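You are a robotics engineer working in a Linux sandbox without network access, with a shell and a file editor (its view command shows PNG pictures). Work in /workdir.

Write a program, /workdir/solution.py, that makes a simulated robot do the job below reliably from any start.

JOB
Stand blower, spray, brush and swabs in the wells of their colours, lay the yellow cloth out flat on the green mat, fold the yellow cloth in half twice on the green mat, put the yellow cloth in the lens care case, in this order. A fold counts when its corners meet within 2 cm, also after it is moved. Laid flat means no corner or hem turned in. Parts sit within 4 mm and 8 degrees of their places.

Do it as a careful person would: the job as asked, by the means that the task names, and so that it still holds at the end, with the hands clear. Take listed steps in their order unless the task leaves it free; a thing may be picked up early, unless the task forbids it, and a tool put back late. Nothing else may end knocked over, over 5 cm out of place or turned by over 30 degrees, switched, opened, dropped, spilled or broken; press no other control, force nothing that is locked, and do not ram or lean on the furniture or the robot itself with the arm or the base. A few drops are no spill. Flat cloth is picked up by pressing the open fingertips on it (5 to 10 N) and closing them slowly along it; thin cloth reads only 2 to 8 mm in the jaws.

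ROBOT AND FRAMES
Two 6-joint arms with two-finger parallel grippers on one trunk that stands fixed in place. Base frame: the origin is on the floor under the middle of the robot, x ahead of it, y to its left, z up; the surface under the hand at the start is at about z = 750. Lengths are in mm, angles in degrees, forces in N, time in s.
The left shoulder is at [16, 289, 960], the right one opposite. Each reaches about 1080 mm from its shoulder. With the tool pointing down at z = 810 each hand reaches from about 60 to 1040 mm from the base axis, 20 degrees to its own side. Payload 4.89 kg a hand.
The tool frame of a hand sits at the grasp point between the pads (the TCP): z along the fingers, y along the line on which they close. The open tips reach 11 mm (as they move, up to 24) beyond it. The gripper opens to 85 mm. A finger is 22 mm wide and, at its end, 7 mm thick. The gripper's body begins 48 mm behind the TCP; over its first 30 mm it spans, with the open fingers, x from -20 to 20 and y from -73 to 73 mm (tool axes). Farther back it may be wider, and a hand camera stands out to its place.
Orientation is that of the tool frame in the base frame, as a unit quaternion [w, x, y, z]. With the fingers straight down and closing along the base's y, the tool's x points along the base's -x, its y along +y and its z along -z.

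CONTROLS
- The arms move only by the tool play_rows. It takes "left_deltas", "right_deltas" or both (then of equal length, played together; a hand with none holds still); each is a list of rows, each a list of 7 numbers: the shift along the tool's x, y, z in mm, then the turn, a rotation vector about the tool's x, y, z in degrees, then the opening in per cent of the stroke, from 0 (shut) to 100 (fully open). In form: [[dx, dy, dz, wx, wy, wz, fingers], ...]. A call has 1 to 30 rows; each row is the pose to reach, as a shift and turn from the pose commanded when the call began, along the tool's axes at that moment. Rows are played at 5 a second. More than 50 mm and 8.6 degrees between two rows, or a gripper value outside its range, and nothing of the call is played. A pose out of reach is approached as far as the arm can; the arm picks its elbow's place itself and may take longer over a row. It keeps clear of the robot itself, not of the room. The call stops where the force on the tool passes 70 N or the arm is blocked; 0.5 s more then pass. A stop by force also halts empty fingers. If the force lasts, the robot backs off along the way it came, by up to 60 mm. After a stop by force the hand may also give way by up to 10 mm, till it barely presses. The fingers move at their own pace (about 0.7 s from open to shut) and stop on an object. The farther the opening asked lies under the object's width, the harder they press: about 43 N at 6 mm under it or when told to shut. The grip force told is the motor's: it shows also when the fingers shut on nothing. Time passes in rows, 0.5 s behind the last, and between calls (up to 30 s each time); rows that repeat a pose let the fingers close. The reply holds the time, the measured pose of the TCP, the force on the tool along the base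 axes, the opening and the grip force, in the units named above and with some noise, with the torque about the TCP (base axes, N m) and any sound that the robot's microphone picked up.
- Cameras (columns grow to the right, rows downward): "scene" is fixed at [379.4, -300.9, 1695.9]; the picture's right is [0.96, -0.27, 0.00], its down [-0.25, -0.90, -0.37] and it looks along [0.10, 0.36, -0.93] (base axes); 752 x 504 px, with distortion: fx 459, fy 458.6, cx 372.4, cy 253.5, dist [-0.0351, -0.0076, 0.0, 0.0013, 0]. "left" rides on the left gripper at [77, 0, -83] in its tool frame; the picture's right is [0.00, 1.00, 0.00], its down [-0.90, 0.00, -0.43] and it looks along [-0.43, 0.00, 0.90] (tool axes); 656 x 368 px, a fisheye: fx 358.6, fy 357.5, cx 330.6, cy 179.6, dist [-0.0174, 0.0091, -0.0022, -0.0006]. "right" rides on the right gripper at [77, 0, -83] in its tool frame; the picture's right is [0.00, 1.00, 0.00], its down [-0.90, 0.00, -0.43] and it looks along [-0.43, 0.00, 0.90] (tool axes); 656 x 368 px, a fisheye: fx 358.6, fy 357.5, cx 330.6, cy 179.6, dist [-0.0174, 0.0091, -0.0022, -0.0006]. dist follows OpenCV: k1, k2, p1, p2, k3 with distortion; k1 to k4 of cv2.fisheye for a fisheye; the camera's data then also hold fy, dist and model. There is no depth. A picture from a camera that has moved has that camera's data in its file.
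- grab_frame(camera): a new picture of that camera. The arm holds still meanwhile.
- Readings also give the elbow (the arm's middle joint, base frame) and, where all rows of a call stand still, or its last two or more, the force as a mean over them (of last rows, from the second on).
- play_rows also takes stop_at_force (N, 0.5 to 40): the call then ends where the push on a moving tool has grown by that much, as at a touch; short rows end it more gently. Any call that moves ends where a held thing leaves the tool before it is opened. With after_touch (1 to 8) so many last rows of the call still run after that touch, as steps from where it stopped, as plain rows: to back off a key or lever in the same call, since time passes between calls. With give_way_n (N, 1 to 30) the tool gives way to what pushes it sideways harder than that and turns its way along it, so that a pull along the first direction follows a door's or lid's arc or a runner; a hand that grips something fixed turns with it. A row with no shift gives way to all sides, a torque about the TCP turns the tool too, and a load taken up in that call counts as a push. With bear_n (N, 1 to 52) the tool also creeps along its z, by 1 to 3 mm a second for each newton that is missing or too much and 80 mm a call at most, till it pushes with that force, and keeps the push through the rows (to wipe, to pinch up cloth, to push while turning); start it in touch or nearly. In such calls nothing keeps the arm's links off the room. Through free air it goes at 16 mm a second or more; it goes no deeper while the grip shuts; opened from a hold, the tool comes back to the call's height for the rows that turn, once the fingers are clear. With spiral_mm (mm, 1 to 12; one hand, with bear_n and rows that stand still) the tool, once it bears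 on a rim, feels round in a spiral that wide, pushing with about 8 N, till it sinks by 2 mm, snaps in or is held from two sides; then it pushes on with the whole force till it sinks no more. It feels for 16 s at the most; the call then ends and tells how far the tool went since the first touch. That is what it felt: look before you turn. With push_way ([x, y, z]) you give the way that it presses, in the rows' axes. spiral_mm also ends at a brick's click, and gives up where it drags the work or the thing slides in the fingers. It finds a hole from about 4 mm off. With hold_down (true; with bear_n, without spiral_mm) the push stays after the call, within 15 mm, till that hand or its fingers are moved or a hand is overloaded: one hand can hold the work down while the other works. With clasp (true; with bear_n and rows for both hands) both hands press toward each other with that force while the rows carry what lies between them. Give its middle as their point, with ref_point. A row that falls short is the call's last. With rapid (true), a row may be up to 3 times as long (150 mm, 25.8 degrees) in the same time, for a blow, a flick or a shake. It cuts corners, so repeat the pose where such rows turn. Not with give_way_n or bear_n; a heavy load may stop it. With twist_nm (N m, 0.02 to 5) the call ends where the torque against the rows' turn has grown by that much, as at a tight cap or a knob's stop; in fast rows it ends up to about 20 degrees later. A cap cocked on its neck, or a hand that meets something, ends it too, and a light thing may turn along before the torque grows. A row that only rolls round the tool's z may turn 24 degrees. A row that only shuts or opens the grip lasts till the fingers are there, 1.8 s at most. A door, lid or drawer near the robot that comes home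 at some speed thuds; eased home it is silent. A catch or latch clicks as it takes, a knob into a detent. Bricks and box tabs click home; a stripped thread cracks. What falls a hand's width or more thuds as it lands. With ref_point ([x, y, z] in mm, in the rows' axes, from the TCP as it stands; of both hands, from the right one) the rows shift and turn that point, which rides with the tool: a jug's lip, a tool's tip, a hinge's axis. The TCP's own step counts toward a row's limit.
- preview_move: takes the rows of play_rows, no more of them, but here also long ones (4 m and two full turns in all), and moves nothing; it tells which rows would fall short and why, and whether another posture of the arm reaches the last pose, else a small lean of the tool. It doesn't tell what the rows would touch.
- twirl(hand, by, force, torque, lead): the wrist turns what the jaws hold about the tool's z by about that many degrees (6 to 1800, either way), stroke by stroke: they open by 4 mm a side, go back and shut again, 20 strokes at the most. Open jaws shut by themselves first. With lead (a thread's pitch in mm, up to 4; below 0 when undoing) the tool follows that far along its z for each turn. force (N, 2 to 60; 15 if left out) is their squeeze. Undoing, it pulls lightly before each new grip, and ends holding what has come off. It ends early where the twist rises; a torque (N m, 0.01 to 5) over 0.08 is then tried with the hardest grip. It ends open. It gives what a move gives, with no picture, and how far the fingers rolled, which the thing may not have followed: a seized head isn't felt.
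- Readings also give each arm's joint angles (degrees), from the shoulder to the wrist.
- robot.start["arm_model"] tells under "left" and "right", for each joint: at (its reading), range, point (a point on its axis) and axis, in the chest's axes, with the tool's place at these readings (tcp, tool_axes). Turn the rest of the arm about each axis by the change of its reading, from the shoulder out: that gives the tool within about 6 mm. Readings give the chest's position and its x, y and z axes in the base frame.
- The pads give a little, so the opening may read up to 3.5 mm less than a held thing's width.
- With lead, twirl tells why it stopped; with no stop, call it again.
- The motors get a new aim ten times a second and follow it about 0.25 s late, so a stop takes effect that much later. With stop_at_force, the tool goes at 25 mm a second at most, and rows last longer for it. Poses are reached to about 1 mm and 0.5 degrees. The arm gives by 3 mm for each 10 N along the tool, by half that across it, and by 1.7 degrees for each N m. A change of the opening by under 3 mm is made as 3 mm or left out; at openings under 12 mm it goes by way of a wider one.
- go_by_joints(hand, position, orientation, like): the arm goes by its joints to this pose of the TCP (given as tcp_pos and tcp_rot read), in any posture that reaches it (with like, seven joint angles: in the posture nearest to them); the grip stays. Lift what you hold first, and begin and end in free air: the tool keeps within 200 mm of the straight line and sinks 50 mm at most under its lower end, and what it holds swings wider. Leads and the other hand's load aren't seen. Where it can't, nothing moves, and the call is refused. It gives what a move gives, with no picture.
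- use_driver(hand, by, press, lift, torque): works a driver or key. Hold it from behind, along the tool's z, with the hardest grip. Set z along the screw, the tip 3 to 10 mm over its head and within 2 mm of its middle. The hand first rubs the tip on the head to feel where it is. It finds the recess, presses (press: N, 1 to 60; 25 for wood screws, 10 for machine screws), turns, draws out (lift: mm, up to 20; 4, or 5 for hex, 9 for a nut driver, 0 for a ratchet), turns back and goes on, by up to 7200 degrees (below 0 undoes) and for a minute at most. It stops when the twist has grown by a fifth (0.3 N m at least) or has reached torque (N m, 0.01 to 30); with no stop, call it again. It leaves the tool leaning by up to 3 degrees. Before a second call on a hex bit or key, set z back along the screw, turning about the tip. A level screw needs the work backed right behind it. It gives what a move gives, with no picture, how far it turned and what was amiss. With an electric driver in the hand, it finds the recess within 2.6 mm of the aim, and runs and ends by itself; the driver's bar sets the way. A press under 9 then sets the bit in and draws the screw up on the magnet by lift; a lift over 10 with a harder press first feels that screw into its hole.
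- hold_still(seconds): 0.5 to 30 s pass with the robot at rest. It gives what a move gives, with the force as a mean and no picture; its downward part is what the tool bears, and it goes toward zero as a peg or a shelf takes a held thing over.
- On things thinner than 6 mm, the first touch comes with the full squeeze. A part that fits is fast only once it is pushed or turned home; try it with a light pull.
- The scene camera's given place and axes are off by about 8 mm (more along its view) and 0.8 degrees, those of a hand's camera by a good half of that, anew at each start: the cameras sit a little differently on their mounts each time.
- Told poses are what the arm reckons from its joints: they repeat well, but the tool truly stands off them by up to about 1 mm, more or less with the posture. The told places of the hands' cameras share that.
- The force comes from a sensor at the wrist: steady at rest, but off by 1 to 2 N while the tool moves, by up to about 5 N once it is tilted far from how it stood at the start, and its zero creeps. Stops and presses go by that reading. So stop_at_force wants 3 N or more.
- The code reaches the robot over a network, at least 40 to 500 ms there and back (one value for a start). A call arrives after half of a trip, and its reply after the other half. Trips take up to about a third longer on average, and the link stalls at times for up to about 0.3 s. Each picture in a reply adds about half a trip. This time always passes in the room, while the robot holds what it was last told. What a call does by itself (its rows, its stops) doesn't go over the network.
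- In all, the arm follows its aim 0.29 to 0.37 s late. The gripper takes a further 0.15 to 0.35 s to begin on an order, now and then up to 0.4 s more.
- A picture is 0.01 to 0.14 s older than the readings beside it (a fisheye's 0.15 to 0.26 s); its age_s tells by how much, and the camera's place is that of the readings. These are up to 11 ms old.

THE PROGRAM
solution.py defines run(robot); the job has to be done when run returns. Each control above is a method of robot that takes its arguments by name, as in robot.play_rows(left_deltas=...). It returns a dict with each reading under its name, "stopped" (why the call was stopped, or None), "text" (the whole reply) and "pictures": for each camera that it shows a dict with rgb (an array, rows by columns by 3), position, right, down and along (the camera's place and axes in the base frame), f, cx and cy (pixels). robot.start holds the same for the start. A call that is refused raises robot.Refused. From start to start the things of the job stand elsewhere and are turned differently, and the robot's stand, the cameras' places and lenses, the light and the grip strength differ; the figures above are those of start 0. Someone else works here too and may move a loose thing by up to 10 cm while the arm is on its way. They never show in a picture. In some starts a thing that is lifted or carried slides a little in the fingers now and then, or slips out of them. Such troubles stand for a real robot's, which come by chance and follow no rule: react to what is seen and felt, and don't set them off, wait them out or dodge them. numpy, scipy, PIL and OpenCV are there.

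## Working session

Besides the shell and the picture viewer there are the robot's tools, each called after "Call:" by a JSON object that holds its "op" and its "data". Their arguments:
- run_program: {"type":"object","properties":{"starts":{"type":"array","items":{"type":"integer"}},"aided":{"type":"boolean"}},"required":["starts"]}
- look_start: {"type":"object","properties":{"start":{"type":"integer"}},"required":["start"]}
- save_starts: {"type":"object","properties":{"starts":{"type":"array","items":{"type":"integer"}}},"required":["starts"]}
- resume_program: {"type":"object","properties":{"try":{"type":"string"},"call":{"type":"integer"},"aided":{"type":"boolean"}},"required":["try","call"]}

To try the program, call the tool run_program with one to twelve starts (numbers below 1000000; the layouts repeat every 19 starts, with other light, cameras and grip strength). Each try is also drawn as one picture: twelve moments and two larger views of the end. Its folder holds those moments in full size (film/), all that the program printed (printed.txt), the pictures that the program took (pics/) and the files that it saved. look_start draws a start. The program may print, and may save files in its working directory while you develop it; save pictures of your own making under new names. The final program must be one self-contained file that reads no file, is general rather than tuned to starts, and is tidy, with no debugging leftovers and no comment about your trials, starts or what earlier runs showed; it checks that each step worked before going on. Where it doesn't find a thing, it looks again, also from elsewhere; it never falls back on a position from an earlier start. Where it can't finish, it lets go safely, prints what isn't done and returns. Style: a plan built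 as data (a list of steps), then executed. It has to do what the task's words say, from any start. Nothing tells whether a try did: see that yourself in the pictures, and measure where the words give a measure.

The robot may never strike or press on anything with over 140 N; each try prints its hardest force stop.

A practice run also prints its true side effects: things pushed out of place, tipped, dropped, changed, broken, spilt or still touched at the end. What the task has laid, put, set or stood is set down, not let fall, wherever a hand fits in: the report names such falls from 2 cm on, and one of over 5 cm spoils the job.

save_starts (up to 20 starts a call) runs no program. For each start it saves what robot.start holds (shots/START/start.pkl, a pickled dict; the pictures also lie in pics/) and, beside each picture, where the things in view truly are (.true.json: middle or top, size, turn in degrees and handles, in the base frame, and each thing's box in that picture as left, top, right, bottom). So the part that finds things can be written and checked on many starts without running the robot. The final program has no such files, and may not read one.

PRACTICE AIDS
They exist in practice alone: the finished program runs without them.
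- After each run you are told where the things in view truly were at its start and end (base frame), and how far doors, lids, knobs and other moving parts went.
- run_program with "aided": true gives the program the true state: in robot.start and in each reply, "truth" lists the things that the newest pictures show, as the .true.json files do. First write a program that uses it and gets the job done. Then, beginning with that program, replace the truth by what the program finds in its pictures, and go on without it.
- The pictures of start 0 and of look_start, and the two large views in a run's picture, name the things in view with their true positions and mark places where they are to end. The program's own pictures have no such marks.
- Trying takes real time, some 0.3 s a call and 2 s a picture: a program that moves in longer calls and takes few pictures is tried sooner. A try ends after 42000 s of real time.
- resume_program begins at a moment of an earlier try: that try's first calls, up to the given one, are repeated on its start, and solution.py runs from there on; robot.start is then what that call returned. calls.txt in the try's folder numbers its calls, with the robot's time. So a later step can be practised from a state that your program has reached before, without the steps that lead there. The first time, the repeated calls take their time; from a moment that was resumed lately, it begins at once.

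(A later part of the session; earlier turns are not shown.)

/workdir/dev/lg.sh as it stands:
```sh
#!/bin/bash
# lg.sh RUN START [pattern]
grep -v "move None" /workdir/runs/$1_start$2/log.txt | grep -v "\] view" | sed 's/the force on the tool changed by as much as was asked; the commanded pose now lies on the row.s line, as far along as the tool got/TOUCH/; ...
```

Call:
{"op": "run_program", "data": {"aided": true, "starts": [95,96,97,99,100,103,105,107,109,110,111,112]}}

```text
start 95: the program ran to its end; ended at 235 s after 112 calls; force stops 0; side effects: none; picture: runs/019_start95/film.png
truly, at the start (base frame, mm): lens care case middle [581.0, 244.0, 766.0], turned -1.0 degrees; orange air blower middle [425.0, -238.0, 799.0], turned 104.0 degrees; blue spray bottle middle [510.0, -295.0, 791.0], turned 121.0 degrees; green lens brush middle [509.0, -173.0, 794.0], turned -173.0 degrees; purple swab tube middle [445.0, -330.0, 787.0], turned 134.0 degrees; yellow cloth middle [618.0, -223.0, 764.0], its own corners [[629.0, -134.0, 751.0], [566.0, -193.0, 751.0], [543.0, -328.0, 751.0], [720.0, -211.0, 751.0]], 39% lying open; green mat top [544.0, 60.0, 752.0], turned -90.0 degrees; lens care case top [580.0, 206.0, 757.0], turned -1.0 degrees; lens cap middle [783.0, -383.0, 822.0], turned -78.0 degrees; focus ring middle [792.0, -381.0, 822.0], turned to 20.0 degrees (shut 0.0, open 120.0); tilt foot middle [826.0, -306.0, 857.0], turned -78.0 degrees; console power button middle [824.0, 107.0, 788.0], slid to -0.0 (shut 0.0, open 2.0); rubber foot middle [880.0, -395.0, 868.0], turned -78.0 degrees; red video plug middle [568.0, -653.0, 756.0], turned 0.0 degrees; rubber foot middle [831.0, -172.0, 868.0], turned -78.0 degrees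; red video plug middle [526.0, -653.0, 756.0], turned 0.0 degrees
truly, at the end (base frame, mm): lens care case middle [581.0, 352.0, 765.0], turned -1.0 degrees; orange air blower middle [425.0, -238.0, 799.0], turned 104.0 degrees; blue spray bottle middle [510.0, -295.0, 791.0], turned 121.0 degrees; green lens brush middle [509.0, -173.0, 794.0], turned -173.0 degrees; purple swab tube middle [445.0, -330.0, 787.0], turned 134.0 degrees; yellow cloth middle [572.0, 27.0, 754.0], its own corners [[697.0, 127.0, 753.0], [474.0, 168.0, 753.0], [434.0, -75.0, 753.0], [670.0, -115.0, 751.0]], 99% lying open; green mat top [544.0, 60.0, 752.0], turned -90.0 degrees; lens care case top [580.0, 314.0, 756.0], turned -1.0 degrees; rubber foot middle [831.0, -172.0, 868.0], turned -78.0 degrees; dust filter middle [915.0, -125.0, 817.0], turned -78.0 degrees; tilt foot middle [826.0, -306.0, 857.0], turned -78.0 degrees; games console middle [958.0, 215.0, 777.0], turned -90.0 degrees; projector middle [917.0, -270.0, 810.0], turned -78.0 degrees; lens cap middle [783.0, -383.0, 822.0], turned -78.0 degrees; focus ring middle [792.0, -381.0, 822.0], turned to 20.0 degrees (shut 0.0, open 120.0)
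truly, parts that move: focus ring turns from 0 (shut) to 120 (open) degrees: 20 at the start, 20 to 20 on the way, 20 at the end; console power button slides from 0 (shut) to 2 (open) mm: -0 at the start, -0 to -0 on the way, -0 at the end
exception

start 96: the program ran to its end; ended at 422 s after 198 calls; force stops 0; side effects: lk cloth is still touched; picture: runs/019_start96/film.png
truly, at the start (base frame, mm): lens care case middle [565.0, 177.0, 766.0], turned 69.0 degrees; orange air blower middle [445.0, -235.0, 799.0], turned 171.0 degrees; blue spray bottle middle [514.0, -249.0, 791.0], turned 105.0 degrees; green lens brush middle [437.0, -326.0, 794.0], turned -83.0 degrees; purple swab tube middle [509.0, -396.0, 787.0], turned -1.0 degrees; yellow cloth middle [639.0, -291.0, 763.0], its own corners [[627.0, -197.0, 751.0], [578.0, -267.0, 751.0], [566.0, -381.0, 751.0], [752.0, -284.0, 751.0]], 40% lying open; green mat top [544.0, 10.0, 752.0], turned -90.0 degrees; lens care case top [600.0, 164.0, 757.0], turned 69.0 degrees; console power button middle [824.0, 57.0, 788.0], slid to -0.0 (shut 0.0, open 2.0); lens cap middle [783.0, -433.0, 822.0], turned -78.0 degrees; focus ring middle [792.0, -431.0, 822.0], turned to 20.0 degrees (shut 0.0, open 120.0); tilt foot middle [826.0, -356.0, 857.0], turned -78.0 degrees; rubber foot middle [880.0, -445.0, 868.0], turned -78.0 degrees; red video plug middle [568.0, -703.0, 756.0], turned 0.0 degrees; red video plug middle [526.0, -703.0, 756.0], turned 0.0 degrees; white power plug middle [483.0, -703.0, 755.0], turned 0.0 degrees
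truly, at the end (base frame, mm): lens care case middle [563.0, 307.0, 765.0], turned 69.0 degrees; orange air blower middle [445.0, -235.0, 799.0], turned 171.0 degrees; blue spray bottle middle [514.0, -249.0, 791.0], turned 105.0 degrees; green lens brush middle [437.0, -326.0, 794.0], turned -83.0 degrees; purple swab tube middle [509.0, -396.0, 787.0], turned -1.0 degrees; yellow cloth middle [553.0, -3.0, 760.0], its own corners [[614.0, -42.0, 759.0], [618.0, -43.0, 757.0], [615.0, -64.0, 753.0], [590.0, -81.0, 756.0]], 27% lying open; green mat top [544.0, 10.0, 752.0], turned -90.0 degrees; lens care case top [598.0, 293.0, 756.0], turned 69.0 degrees; console power button middle [824.0, 57.0, 788.0], slid to -0.0 (shut 0.0, open 2.0); folded orange t-shirt middle [258.0, 740.0, 771.0], turned 1.0 degrees; folded orange t-shirt middle [255.0, 731.0, 750.0], turned -1.0 degrees; rubber foot middle [831.0, -222.0, 868.0], turned -78.0 degrees
truly, parts that move: console power button slides from 0 (shut) to 2 (open) mm: -0 at the start, -0 to -0 on the way, -0 at the end; focus ring turns from 0 (shut) to 120 (open) degrees: 20 at the start, 20 to 20 on the way, 20 at the end
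exception

start 97: the program ran to its end; ended at 274 s after 116 calls; force stops 0; side effects: none; picture: runs/019_start97/film.png
truly, at the start (base frame, mm): lens care case middle [632.0, 308.0, 765.0], turned 0.0 degrees; orange air blower middle [570.0, -324.0, 799.0], turned -5.0 degrees; blue spray bottle middle [489.0, -293.0, 791.0], turned -83.0 degrees; green lens brush middle [546.0, -163.0, 794.0], turned 32.0 degrees; purple swab tube middle [628.0, -374.0, 787.0], turned 69.0 degrees; yellow cloth middle [674.0, -245.0, 764.0], its own corners [[681.0, -145.0, 751.0], [632.0, -225.0, 751.0], [621.0, -288.0, 782.0], [767.0, -212.0, 753.0]], 33% lying open; green mat top [594.0, 60.0, 752.0], turned -90.0 degrees; lens care case top [632.0, 270.0, 757.0], turned 0.0 degrees; lens cap middle [833.0, -383.0, 822.0], turned -78.0 degrees; focus ring middle [842.0, -381.0, 822.0], turned to 20.0 degrees (shut 0.0, open 120.0); tilt foot middle [876.0, -306.0, 857.0], turned -78.0 degrees; rubber foot middle [930.0, -395.0, 868.0], turned -78.0 degrees; red video plug middle [618.0, -653.0, 756.0], turned 0.0 degrees; red video plug middle [576.0, -653.0, 756.0], turned 0.0 degrees; console power button middle [874.0, 107.0, 788.0], slid to -0.0 (shut 0.0, open 2.0); white power plug middle [533.0, -653.0, 755.0], turned 0.0 degrees
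truly, at the end (base frame, mm): lens care case middle [632.0, 352.0, 765.0], turned 0.0 degrees; orange air blower middle [570.0, -324.0, 799.0], turned -5.0 degrees; blue spray bottle middle [489.0, -293.0, 791.0], turned -83.0 degrees; green lens brush middle [546.0, -163.0, 794.0], turned 32.0 degrees; purple swab tube middle [628.0, -374.0, 787.0], turned 69.0 degrees; yellow cloth middle [587.0, 50.0, 757.0], its own corners [[591.0, 177.0, 771.0], [523.0, 165.0, 753.0], [528.0, -76.0, 760.0], [588.0, -60.0, 757.0]], 49% lying open; green mat top [594.0, 60.0, 752.0], turned -90.0 degrees; lens care case top [632.0, 314.0, 756.0], turned 0.0 degrees; console power button middle [874.0, 107.0, 788.0], slid to -0.0 (shut 0.0, open 2.0); rubber foot middle [881.0, -172.0, 868.0], turned -78.0 degrees
truly, parts that move: focus ring turns from 0 (shut) to 120 (open) degrees: 20 at the start, 20 to 20 on the way, 20 at the end; console power button slides from 0 (shut) to 2 (open) mm: -0 at the start, -0 to -0 on the way, -0 at the end
exception

start 99: the program ran to its end; ended at 249 s after 106 calls; force stops 0; side effects: none; picture: runs/019_start99/film.png
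truly, at the start (base frame, mm): lens care case middle [523.0, 428.0, 764.0], turned 93.0 degrees; orange air blower middle [439.0, -151.0, 799.0], turned -53.0 degrees; blue spray bottle middle [507.0, -338.0, 791.0], turned -77.0 degrees; green lens brush middle [398.0, -89.0, 794.0], turned 117.0 degrees; purple swab tube middle [481.0, -261.0, 787.0], turned 85.0 degrees; yellow cloth middle [589.0, -212.0, 765.0], its own corners [[587.0, -122.0, 751.0], [534.0, -188.0, 751.0], [537.0, -277.0, 759.0], [685.0, -175.0, 753.0]], 35% lying open; green mat top [494.0, 110.0, 752.0], turned -90.0 degrees; lens care case top [560.0, 430.0, 755.0], turned 93.0 degrees; tilt foot middle [776.0, -256.0, 857.0], turned -78.0 degrees; lens cap middle [733.0, -333.0, 822.0], turned -78.0 degrees; rubber foot middle [781.0, -122.0, 868.0], turned -78.0 degrees; focus ring middle [742.0, -331.0, 822.0], turned to 20.0 degrees (shut 0.0, open 120.0); rubber foot middle [830.0, -345.0, 868.0], turned -78.0 degrees; console power button middle [774.0, 157.0, 788.0], slid to -0.0 (shut 0.0, open 2.0); projector middle [867.0, -220.0, 810.0], turned -78.0 degrees; remote control middle [720.0, 550.0, 759.0], turned -6.0 degrees
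truly, at the end (base frame, mm): lens care case middle [523.0, 428.0, 764.0], turned 93.0 degrees; orange air blower middle [439.0, -151.0, 799.0], turned -53.0 degrees; blue spray bottle middle [507.0, -338.0, 791.0], turned -77.0 degrees; green lens brush middle [398.0, -89.0, 794.0], turned 117.0 degrees; purple swab tube middle [481.0, -261.0, 787.0], turned 85.0 degrees; yellow cloth middle [543.0, 48.0, 754.0], its own corners [[415.0, -61.0, 761.0], [618.0, -52.0, 753.0], [649.0, 160.0, 751.0], [435.0, 182.0, 753.0]], 94% lying open; green mat top [494.0, 110.0, 752.0], turned -90.0 degrees; lens care case top [560.0, 430.0, 755.0], turned 93.0 degrees; console power button middle [774.0, 157.0, 788.0], slid to -0.0 (shut 0.0, open 2.0); rubber foot middle [781.0, -122.0, 868.0], turned -78.0 degrees; dust filter middle [865.0, -75.0, 817.0], turned -78.0 degrees; tilt foot middle [776.0, -256.0, 857.0], turned -78.0 degrees; games console middle [908.0, 265.0, 777.0], turned -90.0 degrees; projector middle [867.0, -220.0, 810.0], turned -78.0 degrees
truly, parts that move: focus ring turns from 0 (shut) to 120 (open) degrees: 20 at the start, 20 to 20 on the way, 20 at the end; console power button slides from 0 (shut) to 2 (open) mm: -0 at the start, -0 to -0 on the way, -0 at the end
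exception

start 100: the program ran to its end; ended at 280 s after 110 calls; force stops 0; side effects: none; picture: runs/019_start100/film.png
truly, at the start (base frame, mm): lens care case middle [655.0, 334.0, 765.0], turned 18.0 degrees; orange air blower middle [534.0, -201.0, 799.0], turned 83.0 degrees; blue spray bottle middle [614.0, -150.0, 791.0], turned 131.0 degrees; green lens brush middle [590.0, -218.0, 794.0], turned -27.0 degrees; purple swab tube middle [609.0, -388.0, 787.0], turned -173.0 degrees; yellow cloth middle [719.0, -285.0, 763.0], its own corners [[709.0, -178.0, 751.0], [659.0, -261.0, 751.0], [654.0, -389.0, 759.0], [792.0, -293.0, 751.0]], 38% lying open; green mat top [644.0, 60.0, 752.0], turned -90.0 degrees; lens care case top [667.0, 298.0, 756.0], turned 18.0 degrees; lens cap middle [883.0, -383.0, 822.0], turned -78.0 degrees; focus ring middle [892.0, -381.0, 822.0], turned to 20.0 degrees (shut 0.0, open 120.0); tilt foot middle [926.0, -306.0, 857.0], turned -78.0 degrees; rubber foot middle [931.0, -172.0, 868.0], turned -78.0 degrees; rubber foot middle [980.0, -395.0, 868.0], turned -78.0 degrees; red video plug middle [626.0, -653.0, 756.0], turned 0.0 degrees; red video plug middle [668.0, -653.0, 756.0], turned 0.0 degrees; white power plug middle [583.0, -653.0, 755.0], turned 0.0 degrees
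truly, at the end (base frame, mm): lens care case middle [655.0, 374.0, 765.0], turned 18.0 degrees; orange air blower middle [534.0, -201.0, 799.0], turned 83.0 degrees; blue spray bottle middle [614.0, -150.0, 791.0], turned 131.0 degrees; green lens brush middle [590.0, -218.0, 794.0], turned -27.0 degrees; purple swab tube middle [609.0, -388.0, 787.0], turned -173.0 degrees; yellow cloth middle [670.0, 54.0, 753.0], its own corners [[551.0, 175.0, 753.0], [548.0, -65.0, 753.0], [762.0, -71.0, 753.0], [764.0, 173.0, 753.0]], 95% lying open; green mat top [644.0, 60.0, 752.0], turned -90.0 degrees; lens care case top [667.0, 338.0, 756.0], turned 18.0 degrees; rubber foot middle [931.0, -172.0, 868.0], turned -78.0 degrees; dust filter middle [1015.0, -125.0, 817.0], turned -78.0 degrees; games console middle [1058.0, 215.0, 777.0], turned -90.0 degrees
truly, parts that move: focus ring turns from 0 (shut) to 120 (open) degrees: 20 at the start, 20 to 20 on the way, 20 at the end; brown spares box lid flap turns from 90 (shut) to 0 (open) degrees: 0 at the start, 0 to 0 on the way, 0 at the end; console power button slides from 0 (shut) to 2 (open) mm: -0 at the start, -0 to -0 on the way, -0 at the end; brown spares box right lid wing turns from 90 (shut) to 0 (open) degrees: 0 at the start, 0 to 0 on the way, 0 at the end
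exception

start 103: the program ran to its end; ended at 224 s after 97 calls; force stops 0; side effects: none; picture: runs/019_start103/film.png
truly, at the start (base frame, mm): lens care case middle [535.0, 241.0, 766.0], turned 98.0 degrees; orange air blower middle [434.0, -193.0, 799.0], turned -11.0 degrees; blue spray bottle middle [387.0, -275.0, 791.0], turned -33.0 degrees; green lens brush middle [414.0, -354.0, 794.0], turned 131.0 degrees; purple swab tube middle [521.0, -438.0, 787.0], turned 177.0 degrees; yellow cloth middle [576.0, -239.0, 766.0], its own corners [[583.0, -146.0, 751.0], [531.0, -217.0, 751.0], [508.0, -351.0, 751.0], [670.0, -214.0, 754.0]], 37% lying open; green mat top [494.0, 60.0, 752.0], turned -90.0 degrees; lens care case top [572.0, 247.0, 757.0], turned 98.0 degrees; console power button middle [774.0, 107.0, 788.0], slid to -0.0 (shut 0.0, open 2.0); lens cap middle [733.0, -383.0, 822.0], turned -78.0 degrees; focus ring middle [742.0, -381.0, 822.0], turned to 20.0 degrees (shut 0.0, open 120.0); tilt foot middle [776.0, -306.0, 857.0], turned -77.0 degrees; games console middle [908.0, 215.0, 777.0], turned -90.0 degrees; rubber foot middle [830.0, -395.0, 868.0], turned -78.0 degrees; rubber foot middle [781.0, -172.0, 868.0], turned -78.0 degrees; dust filter middle [865.0, -125.0, 817.0], turned -78.0 degrees
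truly, at the end (base frame, mm): lens care case middle [535.0, 330.0, 765.0], turned 98.0 degrees; orange air blower middle [434.0, -193.0, 799.0], turned -11.0 degrees; blue spray bottle middle [387.0, -275.0, 791.0], turned -33.0 degrees; green lens brush middle [414.0, -354.0, 794.0], turned 131.0 degrees; purple swab tube middle [521.0, -438.0, 787.0], turned 177.0 degrees; yellow cloth middle [539.0, 19.0, 756.0], its own corners [[421.0, 142.0, 753.0], [416.0, -77.0, 753.0], [635.0, -89.0, 753.0], [660.0, 109.0, 752.0]], 87% lying open; green mat top [494.0, 60.0, 752.0], turned -90.0 degrees; lens care case top [572.0, 336.0, 756.0], turned 98.0 degrees; rubber foot middle [781.0, -172.0, 868.0], turned -78.0 degrees; dust filter middle [865.0, -125.0, 817.0], turned -78.0 degrees; rubber foot middle [936.0, -137.0, 868.0], turned -78.0 degrees; games console middle [908.0, 215.0, 777.0], turned -90.0 degrees; tilt foot middle [776.0, -306.0, 857.0], turned -77.0 degrees; projector middle [867.0, -270.0, 810.0], turned -78.0 degrees; lens cap middle [733.0, -383.0, 822.0], turned -78.0 degrees; focus ring middle [742.0, -381.0, 822.0], turned to 20.0 degrees (shut 0.0, open 120.0)
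truly, parts that move: console power button slides from 0 (shut) to 2 (open) mm: -0 at the start, -0 to -0 on the way, -0 at the end; focus ring turns from 0 (shut) to 120 (open) degrees: 20 at the start, 20 to 20 on the way, 20 at the end
exception

start 105: the program ran to its end; ended at 193 s after 86 calls; force stops 1, the hardest at 81 N; side effects: lk cloth is still touched; picture: runs/019_start105/film.png
truly, at the start (base frame, mm): lens care case middle [677.0, 358.0, 764.0], turned -167.0 degrees; orange air blower middle [550.0, -219.0, 799.0], turned -122.0 degrees; blue spray bottle middle [656.0, -496.0, 791.0], turned -118.0 degrees; green lens brush middle [639.0, -185.0, 794.0], turned -177.0 degrees; purple swab tube middle [548.0, -328.0, 787.0], turned 178.0 degrees; yellow cloth middle [724.0, -309.0, 765.0], its own corners [[720.0, -208.0, 751.0], [664.0, -280.0, 751.0], [680.0, -420.0, 780.0], [819.0, -265.0, 754.0]], 38% lying open; green mat top [644.0, 10.0, 752.0], turned -90.0 degrees; lens care case top [668.0, 395.0, 755.0], turned -167.0 degrees; lens cap middle [883.0, -433.0, 822.0], turned -78.0 degrees; focus ring middle [892.0, -431.0, 822.0], turned to 20.0 degrees (shut 0.0, open 120.0); tilt foot middle [926.0, -356.0, 857.0], turned -78.0 degrees; rubber foot middle [931.0, -222.0, 868.0], turned -78.0 degrees
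truly, at the end (base frame, mm): lens care case middle [677.0, 358.0, 764.0], turned -167.0 degrees; orange air blower middle [550.0, -219.0, 799.0], turned -122.0 degrees; blue spray bottle middle [656.0, -496.0, 791.0], turned -118.0 degrees; green lens brush middle [639.0, -185.0, 794.0], turned -177.0 degrees; purple swab tube middle [548.0, -328.0, 787.0], turned 178.0 degrees; yellow cloth middle [674.0, 17.0, 755.0], its own corners [[770.0, 127.0, 756.0], [542.0, 120.0, 753.0], [572.0, -118.0, 756.0], [786.0, -77.0, 753.0]], 93% lying open; green mat top [644.0, 10.0, 752.0], turned -90.0 degrees; lens care case top [668.0, 395.0, 755.0], turned -167.0 degrees; rubber foot middle [931.0, -222.0, 868.0], turned -78.0 degrees; dust filter middle [1015.0, -175.0, 817.0], turned -78.0 degrees; games console middle [1058.0, 165.0, 777.0], turned -90.0 degrees; tilt foot middle [926.0, -356.0, 857.0], turned -78.0 degrees; rubber foot middle [1086.0, -188.0, 868.0], turned -78.0 degrees; projector middle [1017.0, -320.0, 810.0], turned -78.0 degrees; remote control middle [870.0, 450.0, 759.0], turned -6.0 degrees; lens cap middle [883.0, -433.0, 822.0], turned -78.0 degrees
truly, parts that move: focus ring turns from 0 (shut) to 120 (open) degrees: 20 at the start, 20 to 20 on the way, 20 at the end; brown spares box lid flap turns from 90 (shut) to 0 (open) degrees: 0 at the start, 0 to 0 on the way, 0 at the end; brown spares box right lid wing turns from 90 (shut) to 0 (open) degrees: 0 at the start, 0 to 0 on the way, 0 at the end; console power button slides from 0 (shut) to 2 (open) mm: -0 at the start, -0 to -0 on the way, -0 at the end
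exception

start 107: the program ran to its end; ended at 455 s after 222 calls; force stops 0; side effects: none; picture: runs/019_start107/film.png
truly, at the start (base frame, mm): lens care case middle [568.0, 440.0, 764.0], turned 29.0 degrees; orange air blower middle [442.0, -82.0, 799.0], turned 28.0 degrees; blue spray bottle middle [467.0, -241.0, 791.0], turned 10.0 degrees; green lens brush middle [458.0, -306.0, 794.0], turned 118.0 degrees; purple swab tube middle [526.0, -274.0, 787.0], turned 155.0 degrees; yellow cloth middle [633.0, -184.0, 764.0], its own corners [[625.0, -79.0, 751.0], [574.0, -158.0, 751.0], [568.0, -264.0, 781.0], [713.0, -185.0, 751.0]], 34% lying open; green mat top [544.0, 110.0, 752.0], turned -90.0 degrees; lens care case top [587.0, 407.0, 755.0], turned 29.0 degrees; lens cap middle [783.0, -333.0, 822.0], turned -78.0 degrees; tilt foot middle [826.0, -256.0, 857.0], turned -78.0 degrees; focus ring middle [792.0, -331.0, 822.0], turned to 20.0 degrees (shut 0.0, open 120.0); rubber foot middle [880.0, -345.0, 868.0], turned -78.0 degrees; rubber foot middle [831.0, -122.0, 868.0], turned -78.0 degrees; projector middle [917.0, -220.0, 810.0], turned -78.0 degrees; dust filter middle [915.0, -75.0, 817.0], turned -78.0 degrees; console power button middle [824.0, 157.0, 788.0], slid to -0.0 (shut 0.0, open 2.0)
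truly, at the end (base frame, mm): lens care case middle [568.0, 440.0, 764.0], turned 29.0 degrees; orange air blower middle [442.0, -82.0, 799.0], turned 28.0 degrees; blue spray bottle middle [467.0, -241.0, 791.0], turned 10.0 degrees; green lens brush middle [458.0, -306.0, 794.0], turned 118.0 degrees; purple swab tube middle [526.0, -274.0, 787.0], turned 155.0 degrees; yellow cloth middle [563.0, 101.0, 762.0], its own corners [[617.0, 46.0, 753.0], [610.0, 41.0, 755.0], [632.0, 56.0, 765.0], [608.0, 36.0, 756.0]], 26% lying open; green mat top [544.0, 110.0, 752.0], turned -90.0 degrees; lens care case top [587.0, 407.0, 755.0], turned 29.0 degrees; rubber foot middle [831.0, -122.0, 868.0], turned -78.0 degrees
truly, parts that move: focus ring turns from 0 (shut) to 120 (open) degrees: 20 at the start, 20 to 20 on the way, 20 at the end; console power button slides from 0 (shut) to 2 (open) mm: -0 at the start, -0 to -0 on the way, -0 at the end

start 109: the program ran to its end; ended at 279 s after 125 calls; force stops 0; side effects: none; picture: runs/019_start109/film.png
truly, at the start (base frame, mm): lens care case middle [593.0, 179.0, 766.0], turned 41.0 degrees; orange air blower middle [369.0, -424.0, 799.0], turned -86.0 degrees; blue spray bottle middle [392.0, -312.0, 791.0], turned 153.0 degrees; green lens brush middle [392.0, -261.0, 794.0], turned -102.0 degrees; purple swab tube middle [485.0, -331.0, 787.0], turned 89.0 degrees; yellow cloth middle [565.0, -315.0, 765.0], its own corners [[552.0, -213.0, 751.0], [506.0, -296.0, 751.0], [501.0, -393.0, 788.0], [642.0, -314.0, 751.0]], 32% lying open; green mat top [494.0, 10.0, 752.0], turned -90.0 degrees; lens care case top [618.0, 151.0, 757.0], turned 41.0 degrees; lens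 cap middle [733.0, -433.0, 822.0], turned -78.0 degrees; focus ring middle [742.0, -431.0, 822.0], turned to 20.0 degrees (shut 0.0, open 120.0); tilt foot middle [776.0, -356.0, 857.0], turned -78.0 degrees; rubber foot middle [830.0, -445.0, 868.0], turned -78.0 degrees; red video plug middle [518.0, -703.0, 756.0], turned 0.0 degrees; console power button middle [774.0, 57.0, 788.0], slid to -0.0 (shut 0.0, open 2.0); rubber foot middle [781.0, -222.0, 868.0], turned -78.0 degrees; red video plug middle [476.0, -703.0, 756.0], turned 0.0 degrees
truly, at the end (base frame, mm): lens care case middle [584.0, 333.0, 765.0], turned 41.0 degrees; orange air blower middle [369.0, -424.0, 799.0], turned -86.0 degrees; blue spray bottle middle [392.0, -312.0, 791.0], turned 153.0 degrees; green lens brush middle [392.0, -261.0, 794.0], turned -102.0 degrees; purple swab tube middle [485.0, -331.0, 787.0], turned 89.0 degrees; yellow cloth middle [412.0, 9.0, 750.0], its own corners [[531.0, -44.0, 753.0], [326.0, -30.0, 704.0], [333.0, -45.0, 708.0], [526.0, -55.0, 753.0]], 46% lying open; green mat top [494.0, 10.0, 752.0], turned -90.0 degrees; lens care case top [609.0, 305.0, 756.0], turned 41.0 degrees; rubber foot middle [781.0, -222.0, 868.0], turned -78.0 degrees; dust filter middle [865.0, -175.0, 817.0], turned -78.0 degrees
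truly, parts that move: focus ring turns from 0 (shut) to 120 (open) degrees: 20 at the start, 20 to 20 on the way, 20 at the end; console power button slides from 0 (shut) to 2 (open) mm: -0 at the start, -0 to -0 on the way, -0 at the end
exception

start 110: the program ran to its end; ended at 197 s after 75 calls; force stops 1, the hardest at 88 N; side effects: lk cloth is still touched; picture: runs/019_start110/film.png
truly, at the start (base frame, mm): lens care case middle [516.0, 356.0, 764.0], turned 20.0 degrees; orange air blower middle [426.0, -242.0, 799.0], turned -129.0 degrees; blue spray bottle middle [417.0, -390.0, 791.0], turned 133.0 degrees; green lens brush middle [384.0, -331.0, 794.0], turned -175.0 degrees; purple swab tube middle [484.0, -167.0, 787.0], turned 22.0 degrees; yellow cloth middle [568.0, -329.0, 764.0], its own corners [[554.0, -231.0, 751.0], [510.0, -308.0, 751.0], [509.0, -442.0, 751.0], [653.0, -320.0, 751.0]], 39% lying open; green mat top [494.0, 10.0, 752.0], turned -90.0 degrees; lens care case top [529.0, 320.0, 755.0], turned 20.0 degrees; console power button middle [774.0, 57.0, 788.0], slid to -0.0 (shut 0.0, open 2.0); lens cap middle [733.0, -433.0, 822.0], turned -78.0 degrees; games console middle [908.0, 165.0, 777.0], turned -90.0 degrees; tilt foot middle [776.0, -356.0, 857.0], turned -77.0 degrees; focus ring middle [742.0, -431.0, 822.0], turned to 20.0 degrees (shut 0.0, open 120.0); rubber foot middle [781.0, -222.0, 868.0], turned -78.0 degrees; remote control middle [720.0, 450.0, 759.0], turned -6.0 degrees; rubber foot middle [830.0, -445.0, 868.0], turned -78.0 degrees
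truly, at the end (base frame, mm): lens care case middle [516.0, 356.0, 764.0], turned 20.0 degrees; orange air blower middle [426.0, -242.0, 799.0], turned -129.0 degrees; blue spray bottle middle [417.0, -390.0, 791.0], turned 133.0 degrees; green lens brush middle [384.0, -331.0, 794.0], turned -175.0 degrees; purple swab tube middle [752.0, -148.0, 764.0], turned 166.0 degrees; yellow cloth middle [495.0, -5.0, 754.0], its own corners [[615.0, 119.0, 753.0], [372.0, 116.0, 753.0], [373.0, -130.0, 753.0], [619.0, -128.0, 756.0]], 100% lying open; green mat top [494.0, 10.0, 752.0], turned -90.0 degrees; lens care case top [529.0, 320.0, 755.0], turned 20.0 degrees; rubber foot middle [781.0, -222.0, 868.0], turned -78.0 degrees
truly, parts that move: console power button slides from 0 (shut) to 2 (open) mm: -0 at the start, -0 to -0 on the way, -0 at the end; focus ring turns from 0 (shut) to 120 (open) degrees: 20 at the start, 20 to 20 on the way, 20 at the end
exception

start 111: the program ran to its end; ended at 250 s after 102 calls; force stops 0; side effects: none; picture: runs/019_start111/film.png
truly, at the start (base frame, mm): lens care case middle [718.0, 335.0, 764.0], turned -176.0 degrees; orange air blower middle [590.0, -203.0, 799.0], turned -51.0 degrees; blue spray bottle middle [669.0, -206.0, 791.0], turned -21.0 degrees; green lens brush middle [670.0, -489.0, 794.0], turned 11.0 degrees; purple swab tube middle [626.0, -326.0, 787.0], turned 119.0 degrees; yellow cloth middle [785.0, -329.0, 765.0], its own corners [[777.0, -229.0, 751.0], [725.0, -305.0, 751.0], [754.0, -456.0, 770.0], [852.0, -302.0, 751.0]], 38% lying open; green mat top [694.0, 10.0, 752.0], turned -90.0 degrees; lens care case top [715.0, 373.0, 755.0], turned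 -176.0 degrees; white power plug middle [591.0, -703.0, 755.0], turned 0.0 degrees; white power plug middle [633.0, -703.0, 755.0], turned 0.0 degrees; lens cap middle [933.0, -433.0, 822.0], turned -78.0 degrees; red video plug middle [676.0, -703.0, 756.0], turned 0.0 degrees; focus ring middle [942.0, -431.0, 822.0], turned to 20.0 degrees (shut 0.0, open 120.0); red video plug middle [718.0, -703.0, 756.0], turned 0.0 degrees; tilt foot middle [976.0, -356.0, 857.0], turned -77.0 degrees
truly, at the end (base frame, mm): lens care case middle [718.0, 335.0, 764.0], turned -176.0 degrees; orange air blower middle [590.0, -203.0, 799.0], turned -51.0 degrees; blue spray bottle middle [669.0, -206.0, 791.0], turned -21.0 degrees; green lens brush middle [670.0, -489.0, 794.0], turned 11.0 degrees; purple swab tube middle [626.0, -326.0, 787.0], turned 119.0 degrees; yellow cloth middle [734.0, 23.0, 754.0], its own corners [[616.0, 147.0, 753.0], [611.0, -91.0, 753.0], [830.0, -103.0, 753.0], [829.0, 139.0, 753.0]], 95% lying open; green mat top [694.0, 10.0, 752.0], turned -90.0 degrees; lens care case top [715.0, 373.0, 755.0], turned -176.0 degrees; console power button middle [974.0, 57.0, 788.0], slid to -0.0 (shut 0.0, open 2.0); rubber foot middle [981.0, -222.0, 868.0], turned -78.0 degrees; games console middle [1108.0, 165.0, 777.0], turned -90.0 degrees; dust filter middle [1065.0, -175.0, 817.0], turned -78.0 degrees
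truly, parts that move: focus ring turns from 0 (shut) to 120 (open) degrees: 20 at the start, 20 to 20 on the way, 20 at the end; brown spares box right lid wing turns from 90 (shut) to 0 (open) degrees: 0 at the start, 0 to 0 on the way, 0 at the end; brown spares box lid flap turns from 90 (shut) to 0 (open) degrees: 0 at the start, 0 to 0 on the way, 0 at the end; brown spares box lid turns from 90 (shut) to 0 (open) degrees: -0 at the start, -0 to -0 on the way, -0 at the end; console power button slides from 0 (shut) to 2 (open) mm: -0 at the start, -0 to -0 on the way, -0 at the end
exception

start 112: the program ran to its end; ended at 218 s after 104 calls; force stops 0; side effects: none; picture: runs/019_start112/film.png
truly, at the start (base frame, mm): lens care case middle [797.0, 215.0, 765.0], turned 80.0 degrees; orange air blower middle [661.0, -475.0, 799.0], turned 91.0 degrees; blue spray bottle middle [587.0, -208.0, 791.0], turned -20.0 degrees; green lens brush middle [587.0, -262.0, 794.0], turned -132.0 degrees; purple swab tube middle [636.0, -199.0, 787.0], turned 93.0 degrees; yellow cloth middle [781.0, -315.0, 763.0], its own corners [[766.0, -223.0, 751.0], [715.0, -295.0, 751.0], [744.0, -444.0, 757.0], [883.0, -283.0, 751.0]], 43% lying open; green mat top [694.0, 10.0, 752.0], turned -90.0 degrees; lens care case top [834.0, 208.0, 757.0], turned 80.0 degrees; lens cap middle [933.0, -433.0, 822.0], turned -78.0 degrees; tilt foot middle [976.0, -356.0, 857.0], turned -78.0 degrees; focus ring middle [942.0, -431.0, 822.0], turned to 20.0 degrees (shut 0.0, open 120.0); rubber foot middle [981.0, -222.0, 868.0], turned -78.0 degrees; rubber foot middle [1030.0, -445.0, 868.0], turned -78.0 degrees; console power button middle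 [974.0, 57.0, 788.0], slid to -0.0 (shut 0.0, open 2.0); projector middle [1067.0, -320.0, 810.0], turned -78.0 degrees; red video plug middle [718.0, -703.0, 756.0], turned 0.0 degrees
truly, at the end (base frame, mm): lens care case middle [826.0, 269.0, 765.0], turned 80.0 degrees; orange air blower middle [661.0, -475.0, 799.0], turned 91.0 degrees; blue spray bottle middle [587.0, -208.0, 791.0], turned -20.0 degrees; green lens brush middle [587.0, -262.0, 794.0], turned -132.0 degrees; purple swab tube middle [636.0, -199.0, 787.0], turned 93.0 degrees; yellow cloth middle [739.0, -35.0, 756.0], its own corners [[627.0, 94.0, 753.0], [610.0, -128.0, 753.0], [831.0, -168.0, 752.0], [848.0, 59.0, 752.0]], 86% lying open; green mat top [694.0, 10.0, 752.0], turned -90.0 degrees; lens care case top [863.0, 262.0, 756.0], turned 80.0 degrees; rubber foot middle [981.0, -222.0, 868.0], turned -78.0 degrees; dust filter middle [1065.0, -175.0, 817.0], turned -78.0 degrees; rubber foot middle [1136.0, -188.0, 868.0], turned -78.0 degrees; tilt foot middle [976.0, -356.0, 857.0], turned -78.0 degrees; games console middle [1108.0, 165.0, 777.0], turned -90.0 degrees; projector middle [1067.0, -320.0, 810.0], turned -78.0 degrees; lens cap middle [933.0, -433.0, 822.0], turned -78.0 degrees; focus ring middle [942.0, -431.0, 822.0], turned to 20.0 degrees (shut 0.0, open 120.0)
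truly, parts that move: focus ring turns from 0 (shut) to 120 (open) degrees: 20 at the start, 20 to 20 on the way, 20 at the end; console power button slides from 0 (shut) to 2 (open) mm: -0 at the start, -0 to -0 on the way, -0 at the end; brown spares box right lid wing turns from 90 (shut) to 0 (open) degrees: 0 at the start, 0 to 0 on the way, 0 at the end; brown spares box lid flap turns from 90 (shut) to 0 (open) degrees: 0 at the start, 0 to 0 on the way, 0 at the end; brown spares box lid turns from 90 (shut) to 0 (open) degrees: -0 at the start, -0 to -0 on the way, -0 at the end; brown spares box right back ear turns from 90 (shut) to 0 (open) degrees: 0 at the start, 0 to 0 on the way, 0 at the end
exception
```

```bash
cd /workdir; for s in 95 96 97 99 100 103 105 107 109 110 111 112; do echo "== $s"; dev/lg.sh 019 $s "\] V |TRUE (spread|dabbed|wiped|fold|gripped|arch|down|moved|hang)|GAPS|TRANSPORT|MISSED|EXC|ERR1|DEPTH|FACE|^<run|^[A-Za-z]*Error" 210 | sed -E 's/\|[0-9]+\]/]/; s/, /,/g; s/ sides.*//'; done
```

```text
== 95
[0 0.0] V (48,45,'PFD')
[73 163.0] TRUE spread [[652,172,759],[429,173,753],[427,-72,753],[656,-65,753]] open 0.95 top 768.0
[83 181.1] TRUE dabbed [[667,165,753],[437,187,753],[427,-53,753],[666,-51,753]] open 0.96 top 767.0
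[95 204.2] TRUE wiped x [[697,127,753],[474,168,753],[434,-75,753],[670,-115,751]] open 0.99 top 766.0
[98 212.7] EXC stopped in row 2 (left hand): the arm was blocked (arm near the other arm); the commanded pose is now the measured one
[103 219.3] TRUE wiped y [[697,127,753],[474,168,753],[434,-75,753],[670,-115,751]] open 0.99 top 766.0
<run_path>.Spoiled
== 96
[0 0.0] V (35,45,'QDS')
[75 169.0] TRUE spread [[429,118,753],[426,-122,753],[670,-121,760],[663,116,754]] open 0.96 top 766.0
[85 187.2] TRUE dabbed [[443,132,753],[440,-110,753],[684,-109,757],[662,125,753]] open 0.94 top 768.0
[97 210.3] TRUE wiped x [[471,113,753],[459,-114,753],[702,-140,751],[676,100,753]] open 0.92 top 770.0
[112 240.5] TRUE wiped y [[471,113,753],[459,-114,753],[702,-140,751],[676,100,753]] open 0.92 top 770.0
[127 272.6] TRUE fold1 [[370,-44,751],[377,-51,751],[615,-38,753],[596,-39,756]] open 0.48 top 773.0
[127 272.6] GAPS fold1 [10,245,226,238,219,19]
[127 272.6] ERR1 {'right': ([ 7.,-7.]),'left': ([19.,1.])}
[136 289.5] ERR1 after [ 15. -15. -4.] [28. -7. -4.]
[137 293.1] DEPTH 13.72
[142 304.4] FACE 3.0 [ 1.26 -0.07 3.13] [3.7 1.5 6.2]
[143 304.4] TRUE gripped [[380,-39,772],[386,-61,762],[623,-47,753],[596,-40,757]] open 0.49 top 772.0
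[145 308.1] TRUE arch [[497,-36,851],[494,-58,839],[623,-47,753],[596,-40,757]] open 0.32 top 851.0
[147 312.5] TRUE down [[608,-32,780],[606,-54,765],[624,-45,753],[596,-40,754]] open 0.26 top 785.0
[153 322.2] TRUE fold2 [[632,-39,766],[626,-54,763],[641,-44,753],[596,-40,755]] open 0.27 top 781.0
[153 322.2] GAPS fold2 [16,17,38,21,34,45]
[165 344.9] TRUE dabbed [[634,-47,753],[626,-53,754],[645,-42,753],[596,-40,754]] open 0.26 top 781.0
[165 344.9] GAPS dabbed [10,12,39,22,33,49]
[165 344.9] TRANSPORT Q
[175 366.2] TRUE moved [[636,-47,756],[629,-54,756],[648,-42,753],[596,-41,753]] open 0.25 top 784.0
[175 366.2] GAPS moved Q [10,13,41,23,36,52]
[175 366.2] TRANSPORT D
[185 393.4] TRUE hang [[650,-27,841],[646,-40,818],[624,-42,803],[611,-66,814]] open 0.13 top 972.0
[185 393.4] GAPS hang [27,48,61,27,44,29] 3.7
[193 408.7] TRUE moved [[618,-40,760],[619,-43,758],[616,-63,753],[592,-80,756]] open 0.29 top 782.0
[193 408.7] GAPS moved D [4,24,48,21,46,30]
[193 408.7] TRANSPORT S
<run_path>.Slipped: stopped in row 8 (right hand): the held thing left the tool; the commanded pose is now the measured one
== 97
[0 0.0] V (61,45,'FSP')
[86 211.7] TRUE spread [[717,168,753],[479,167,753],[482,-72,763],[712,-69,755]] open 0.98 top 769.0
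[96 231.5] TRUE dabbed [[733,185,753],[491,168,753],[500,-70,760],[716,-58,753]] open 0.97 top 767.0
[108 256.4] TRUE wiped x [[591,177,771],[523,165,753],[528,-76,760],[588,-60,757]] open 0.49 top 776.0
[110 264.6] EXC stopped in row 17 (left hand): the arm was blocked (arm near the other arm); the commanded pose is now the measured one
[115 271.4] TRUE wiped y [[591,177,771],[523,165,753],[528,-76,760],[588,-60,757]] open 0.49 top 776.0
<run_path>.Blocked: stopped in row 7 (left hand): the arm was blocked (arm near the other arm); the commanded pose is now the measured one
== 99
[0 0.0] V (48,35,'DFQ')
[68 176.6] TRUE spread [[383,-25,764],[613,-19,754],[609,225,755],[377,217,753]] open 0.96 top 769.0
[78 195.3] TRUE dabbed [[401,-38,766],[613,-30,753],[618,207,753],[396,204,753]] open 0.96 top 768.0
[90 218.9] TRUE wiped x [[415,-61,761],[618,-52,753],[649,160,751],[435,182,753]] open 0.94 top 766.0
[92 226.8] EXC stopped in row 17 (left hand): the arm was blocked (arm near the other arm); the commanded pose is now the measured one
[97 233.5] TRUE wiped y [[415,-61,761],[618,-52,753],[649,160,751],[435,182,753]] open 0.94 top 766.0
<run_path>.Spoiled
== 100
[0 0.0] V (35,35,'SDF')
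[72 191.3] TRUE spread [[530,176,753],[529,-66,753],[762,-71,753],[763,174,754]] open 0.96 top 767.0
[82 213.4] TRUE dabbed [[545,176,753],[542,-65,753],[761,-72,753],[764,174,753]] open 0.94 top 768.0
[94 240.8] TRUE wiped x [[551,175,753],[548,-65,753],[762,-71,753],[764,173,753]] open 0.95 top 759.0
[109 276.2] TRUE wiped y [[551,175,753],[548,-65,753],[762,-71,753],[764,173,753]] open 0.95 top 759.0
<run_path>.Blocked: stopped in row 8 (left hand): the arm was blocked (arm near the other arm); the commanded pose is now the measured one
== 103
[0 0.0] V (61,45,'PSD')
[58 141.2] TRUE spread [[364,181,753],[380,-58,753],[613,-47,753],[609,197,753]] open 1.0 top 766.0
[68 160.6] TRUE dabbed [[381,168,753],[397,-69,753],[615,-57,753],[625,178,753]] open 0.97 top 766.0
[80 185.3] TRUE wiped x [[419,141,753],[416,-79,753],[631,-86,753],[649,128,753]] open 0.88 top 775.0
[83 195.2] EXC stopped in row 6 (left hand): the arm was blocked (forearm on the other arm); the commanded pose is now the measured one
[88 202.1] TRUE wiped y [[419,141,753],[416,-79,753],[631,-86,753],[649,128,753]] open 0.88 top 775.0
<run_path>.Spoiled
== 105
[0 0.0] V (48,45,'QFS')
[72 166.6] TRUE spread [[751,111,753],[527,119,753],[531,-124,757],[762,-108,754]] open 0.93 top 774.0
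[82 183.7] TRUE dabbed [[755,124,753],[540,122,753],[551,-113,754],[774,-90,753]] open 0.92 top 768.0
<run_path>.Blocked: stopped in row 12 (left hand): the force on the tool passed its limit at 81 N (the readings are from after the stop); the commanded pose is now the measured one
== 107
[0 0.0] V (35,45,'FDP')
[45 111.8] EXC stopped in row 1 (left hand): the arm was blocked (arm near the other arm); the commanded pose is now the measured one
[66 159.0] TRUE spread [[655,215,763],[426,224,754],[425,-21,753],[658,-17,753]] open 0.96 top 769.0
[76 176.7] TRUE dabbed [[658,231,758],[418,230,753],[421,-16,753],[662,-9,753]] open 0.98 top 766.0
[88 199.2] TRUE wiped x [[657,266,753],[430,240,754],[443,1,753],[680,26,753]] open 0.93 top 769.0
[91 208.0] EXC stopped in row 2 (left hand): the arm was blocked (arm near the other arm); the commanded pose is now the measured one
[96 214.5] TRUE wiped y [[657,266,753],[430,240,754],[443,1,753],[680,26,753]] open 0.93 top 769.0
[114 249.1] TRUE fold1 [[610,55,753],[368,57,739],[366,49,739],[603,45,753]] open 0.51 top 768.0
[114 249.1] GAPS fold1 [242,244,12,8,236,237]
[114 249.1] ERR1 {'right': ([-2.,-8.]),'left': ([ -7.,-10.])}
[123 263.8] ERR1 after [-2. -8. 0.] [ -7. -10. 0.]
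[124 266.7] DEPTH 24.56
[129 277.8] FACE 4.5 [-2.63 -0.8 0.63] [-7.5 0. 2.5]
[130 277.8] TRUE gripped [[605,55,753],[388,64,728],[387,60,729],[597,44,753]] open 0.48 top 769.0
[132 281.4] TRUE arch [[603,55,753],[465,69,810],[472,59,811],[596,44,753]] open 0.31 top 845.0
[134 285.4] TRUE down [[603,55,754],[551,65,761],[556,61,761],[598,46,753]] open 0.23 top 807.0
[140 295.3] TRUE fold2 [[603,55,753],[551,59,771],[565,53,781],[598,46,753]] open 0.24 top 789.0
[140 295.3] GAPS fold2 [55,47,10,18,52,44]
[152 316.4] TRUE dabbed [[603,55,754],[550,56,768],[574,48,771],[598,46,753]] open 0.24 top 789.0
[152 316.4] GAPS dabbed [55,34,10,25,51,30]
[152 316.4] TRANSPORT F
[162 338.8] TRUE hang [[585,68,855],[602,50,877],[610,53,859],[583,50,876]] open 0.09 top 980.0
[162 338.8] GAPS hang [33,29,28,20,19,32] 4.0
[170 353.6] TRUE moved [[613,68,754],[598,48,757],[617,52,766],[598,49,753]] open 0.25 top 789.0
[170 353.6] GAPS moved F [25,20,24,21,4,23]
[178 367.7] TRUE dabbed [[613,68,754],[599,48,757],[617,52,765],[598,49,753]] open 0.25 top 789.0
[178 367.7] GAPS dabbed [25,20,24,20,4,23]
[178 367.7] TRANSPORT D
[188 394.4] TRUE hang [[614,55,822],[623,22,844],[637,39,830],[611,38,827]] open 0.1 top 979.0
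[188 394.4] GAPS hang [41,29,18,26,26,26] 3.5
[196 408.9] TRUE moved [[600,48,753],[591,45,756],[613,57,765],[589,38,756]] open 0.26 top 781.0
[196 408.9] GAPS moved D [10,20,15,27,7,32]
[204 423.0] TRUE dabbed [[600,48,753],[591,44,756],[613,57,765],[589,38,756]] open 0.26 top 781.0
[204 423.0] GAPS dabbed [10,20,15,27,6,32]
[204 423.0] TRANSPORT P
[214 440.4] TRUE moved [[617,46,753],[611,41,755],[632,56,765],[608,36,756]] open 0.26 top 786.0
[214 440.4] GAPS moved P [8,22,14,28,6,33]
[222 454.5] TRUE dabbed [[617,46,753],[610,41,755],[632,56,765],[608,36,756]] open 0.26 top 786.0
[222 454.5] GAPS dabbed [9,22,14,28,5,33]
== 109
[0 0.0] V (61,35,'DSQ')
[72 168.7] TRUE spread [[607,125,753],[376,128,754],[376,-119,753],[608,-116,753]] open 0.96 top 768.0
[82 187.1] TRUE dabbed [[594,124,753],[375,126,753],[376,-119,753],[595,-118,753]] open 0.94 top 768.0
[94 210.5] TRUE wiped x [[535,97,753],[347,57,753],[372,-181,751],[580,-131,753]] open 0.85 top 769.0
[109 242.6] TRUE wiped y [[531,78,753],[335,56,713],[337,-186,728],[550,-163,751]] open 0.87 top 763.0
[124 275.2] TRUE fold1 [[531,-44,753],[326,-30,704],[333,-45,708],[526,-55,753]] open 0.46 top 768.0
[124 275.2] GAPS fold1 [211,203,12,17,207,198]
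[124 275.2] ERR1 {'right': ([ 7.,-15.]),'left': ([ -5.,-11.])}
<run_path>.Blocked: stopped in row 13 (left hand): the arm was blocked (arm near the other arm); the commanded pose is now the measured one
== 110
[0 0.0] V (48,45,'SFD')
[68 180.1] TRUE spread [[607,127,753],[376,123,754],[378,-122,754],[603,-112,768]] open 0.98 top 769.0
<run_path>.Blocked: stopped in row 5 (right hand): the force on the tool passed its limit at 88 N (the readings are from after the stop); the commanded pose is now the measured one
== 111
[0 0.0] V (48,35,'FFF')
[71 188.3] TRUE spread [[581,130,753],[581,-110,753],[817,-115,759],[812,124,753]] open 0.95 top 769.0
[81 207.2] TRUE dabbed [[602,147,753],[597,-94,753],[838,-99,756],[817,136,753]] open 0.95 top 768.0
[93 231.3] TRUE wiped x [[616,147,753],[611,-91,753],[830,-103,753],[829,139,753]] open 0.95 top 762.0
[96 240.5] EXC stopped in row 2 (left hand): the arm was blocked (arm near the other arm); the commanded pose is now the measured one
[101 247.1] TRUE wiped y [[616,147,753],[611,-91,753],[830,-103,753],[829,139,753]] open 0.95 top 762.0
<run_path>.Blocked: stopped in row 8 (left hand): the arm was blocked (arm near the other arm); the commanded pose is now the measured one
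== 112
[0 0.0] V (61,45,'DDD')
[72 158.4] TRUE spread [[577,123,758],[575,-118,753],[814,-121,753],[811,100,767]] open 0.94 top 768.0
[82 175.9] TRUE dabbed [[594,122,756],[585,-117,753],[827,-124,753],[826,93,753]] open 0.94 top 768.0
[94 198.6] TRUE wiped x [[627,94,753],[610,-128,753],[831,-168,752],[848,59,752]] open 0.86 top 772.0
[97 207.4] EXC stopped in row 2 (left hand): the arm was blocked (arm near the other arm); the commanded pose is now the measured one
[102 213.9] TRUE wiped y [[627,94,753],[610,-128,753],[831,-168,752],[848,59,752]] open 0.86 top 772.0
<run_path>.Blocked: stopped in row 2 (left hand): the arm was blocked (arm near the other arm); the commanded pose is now the measured one
```

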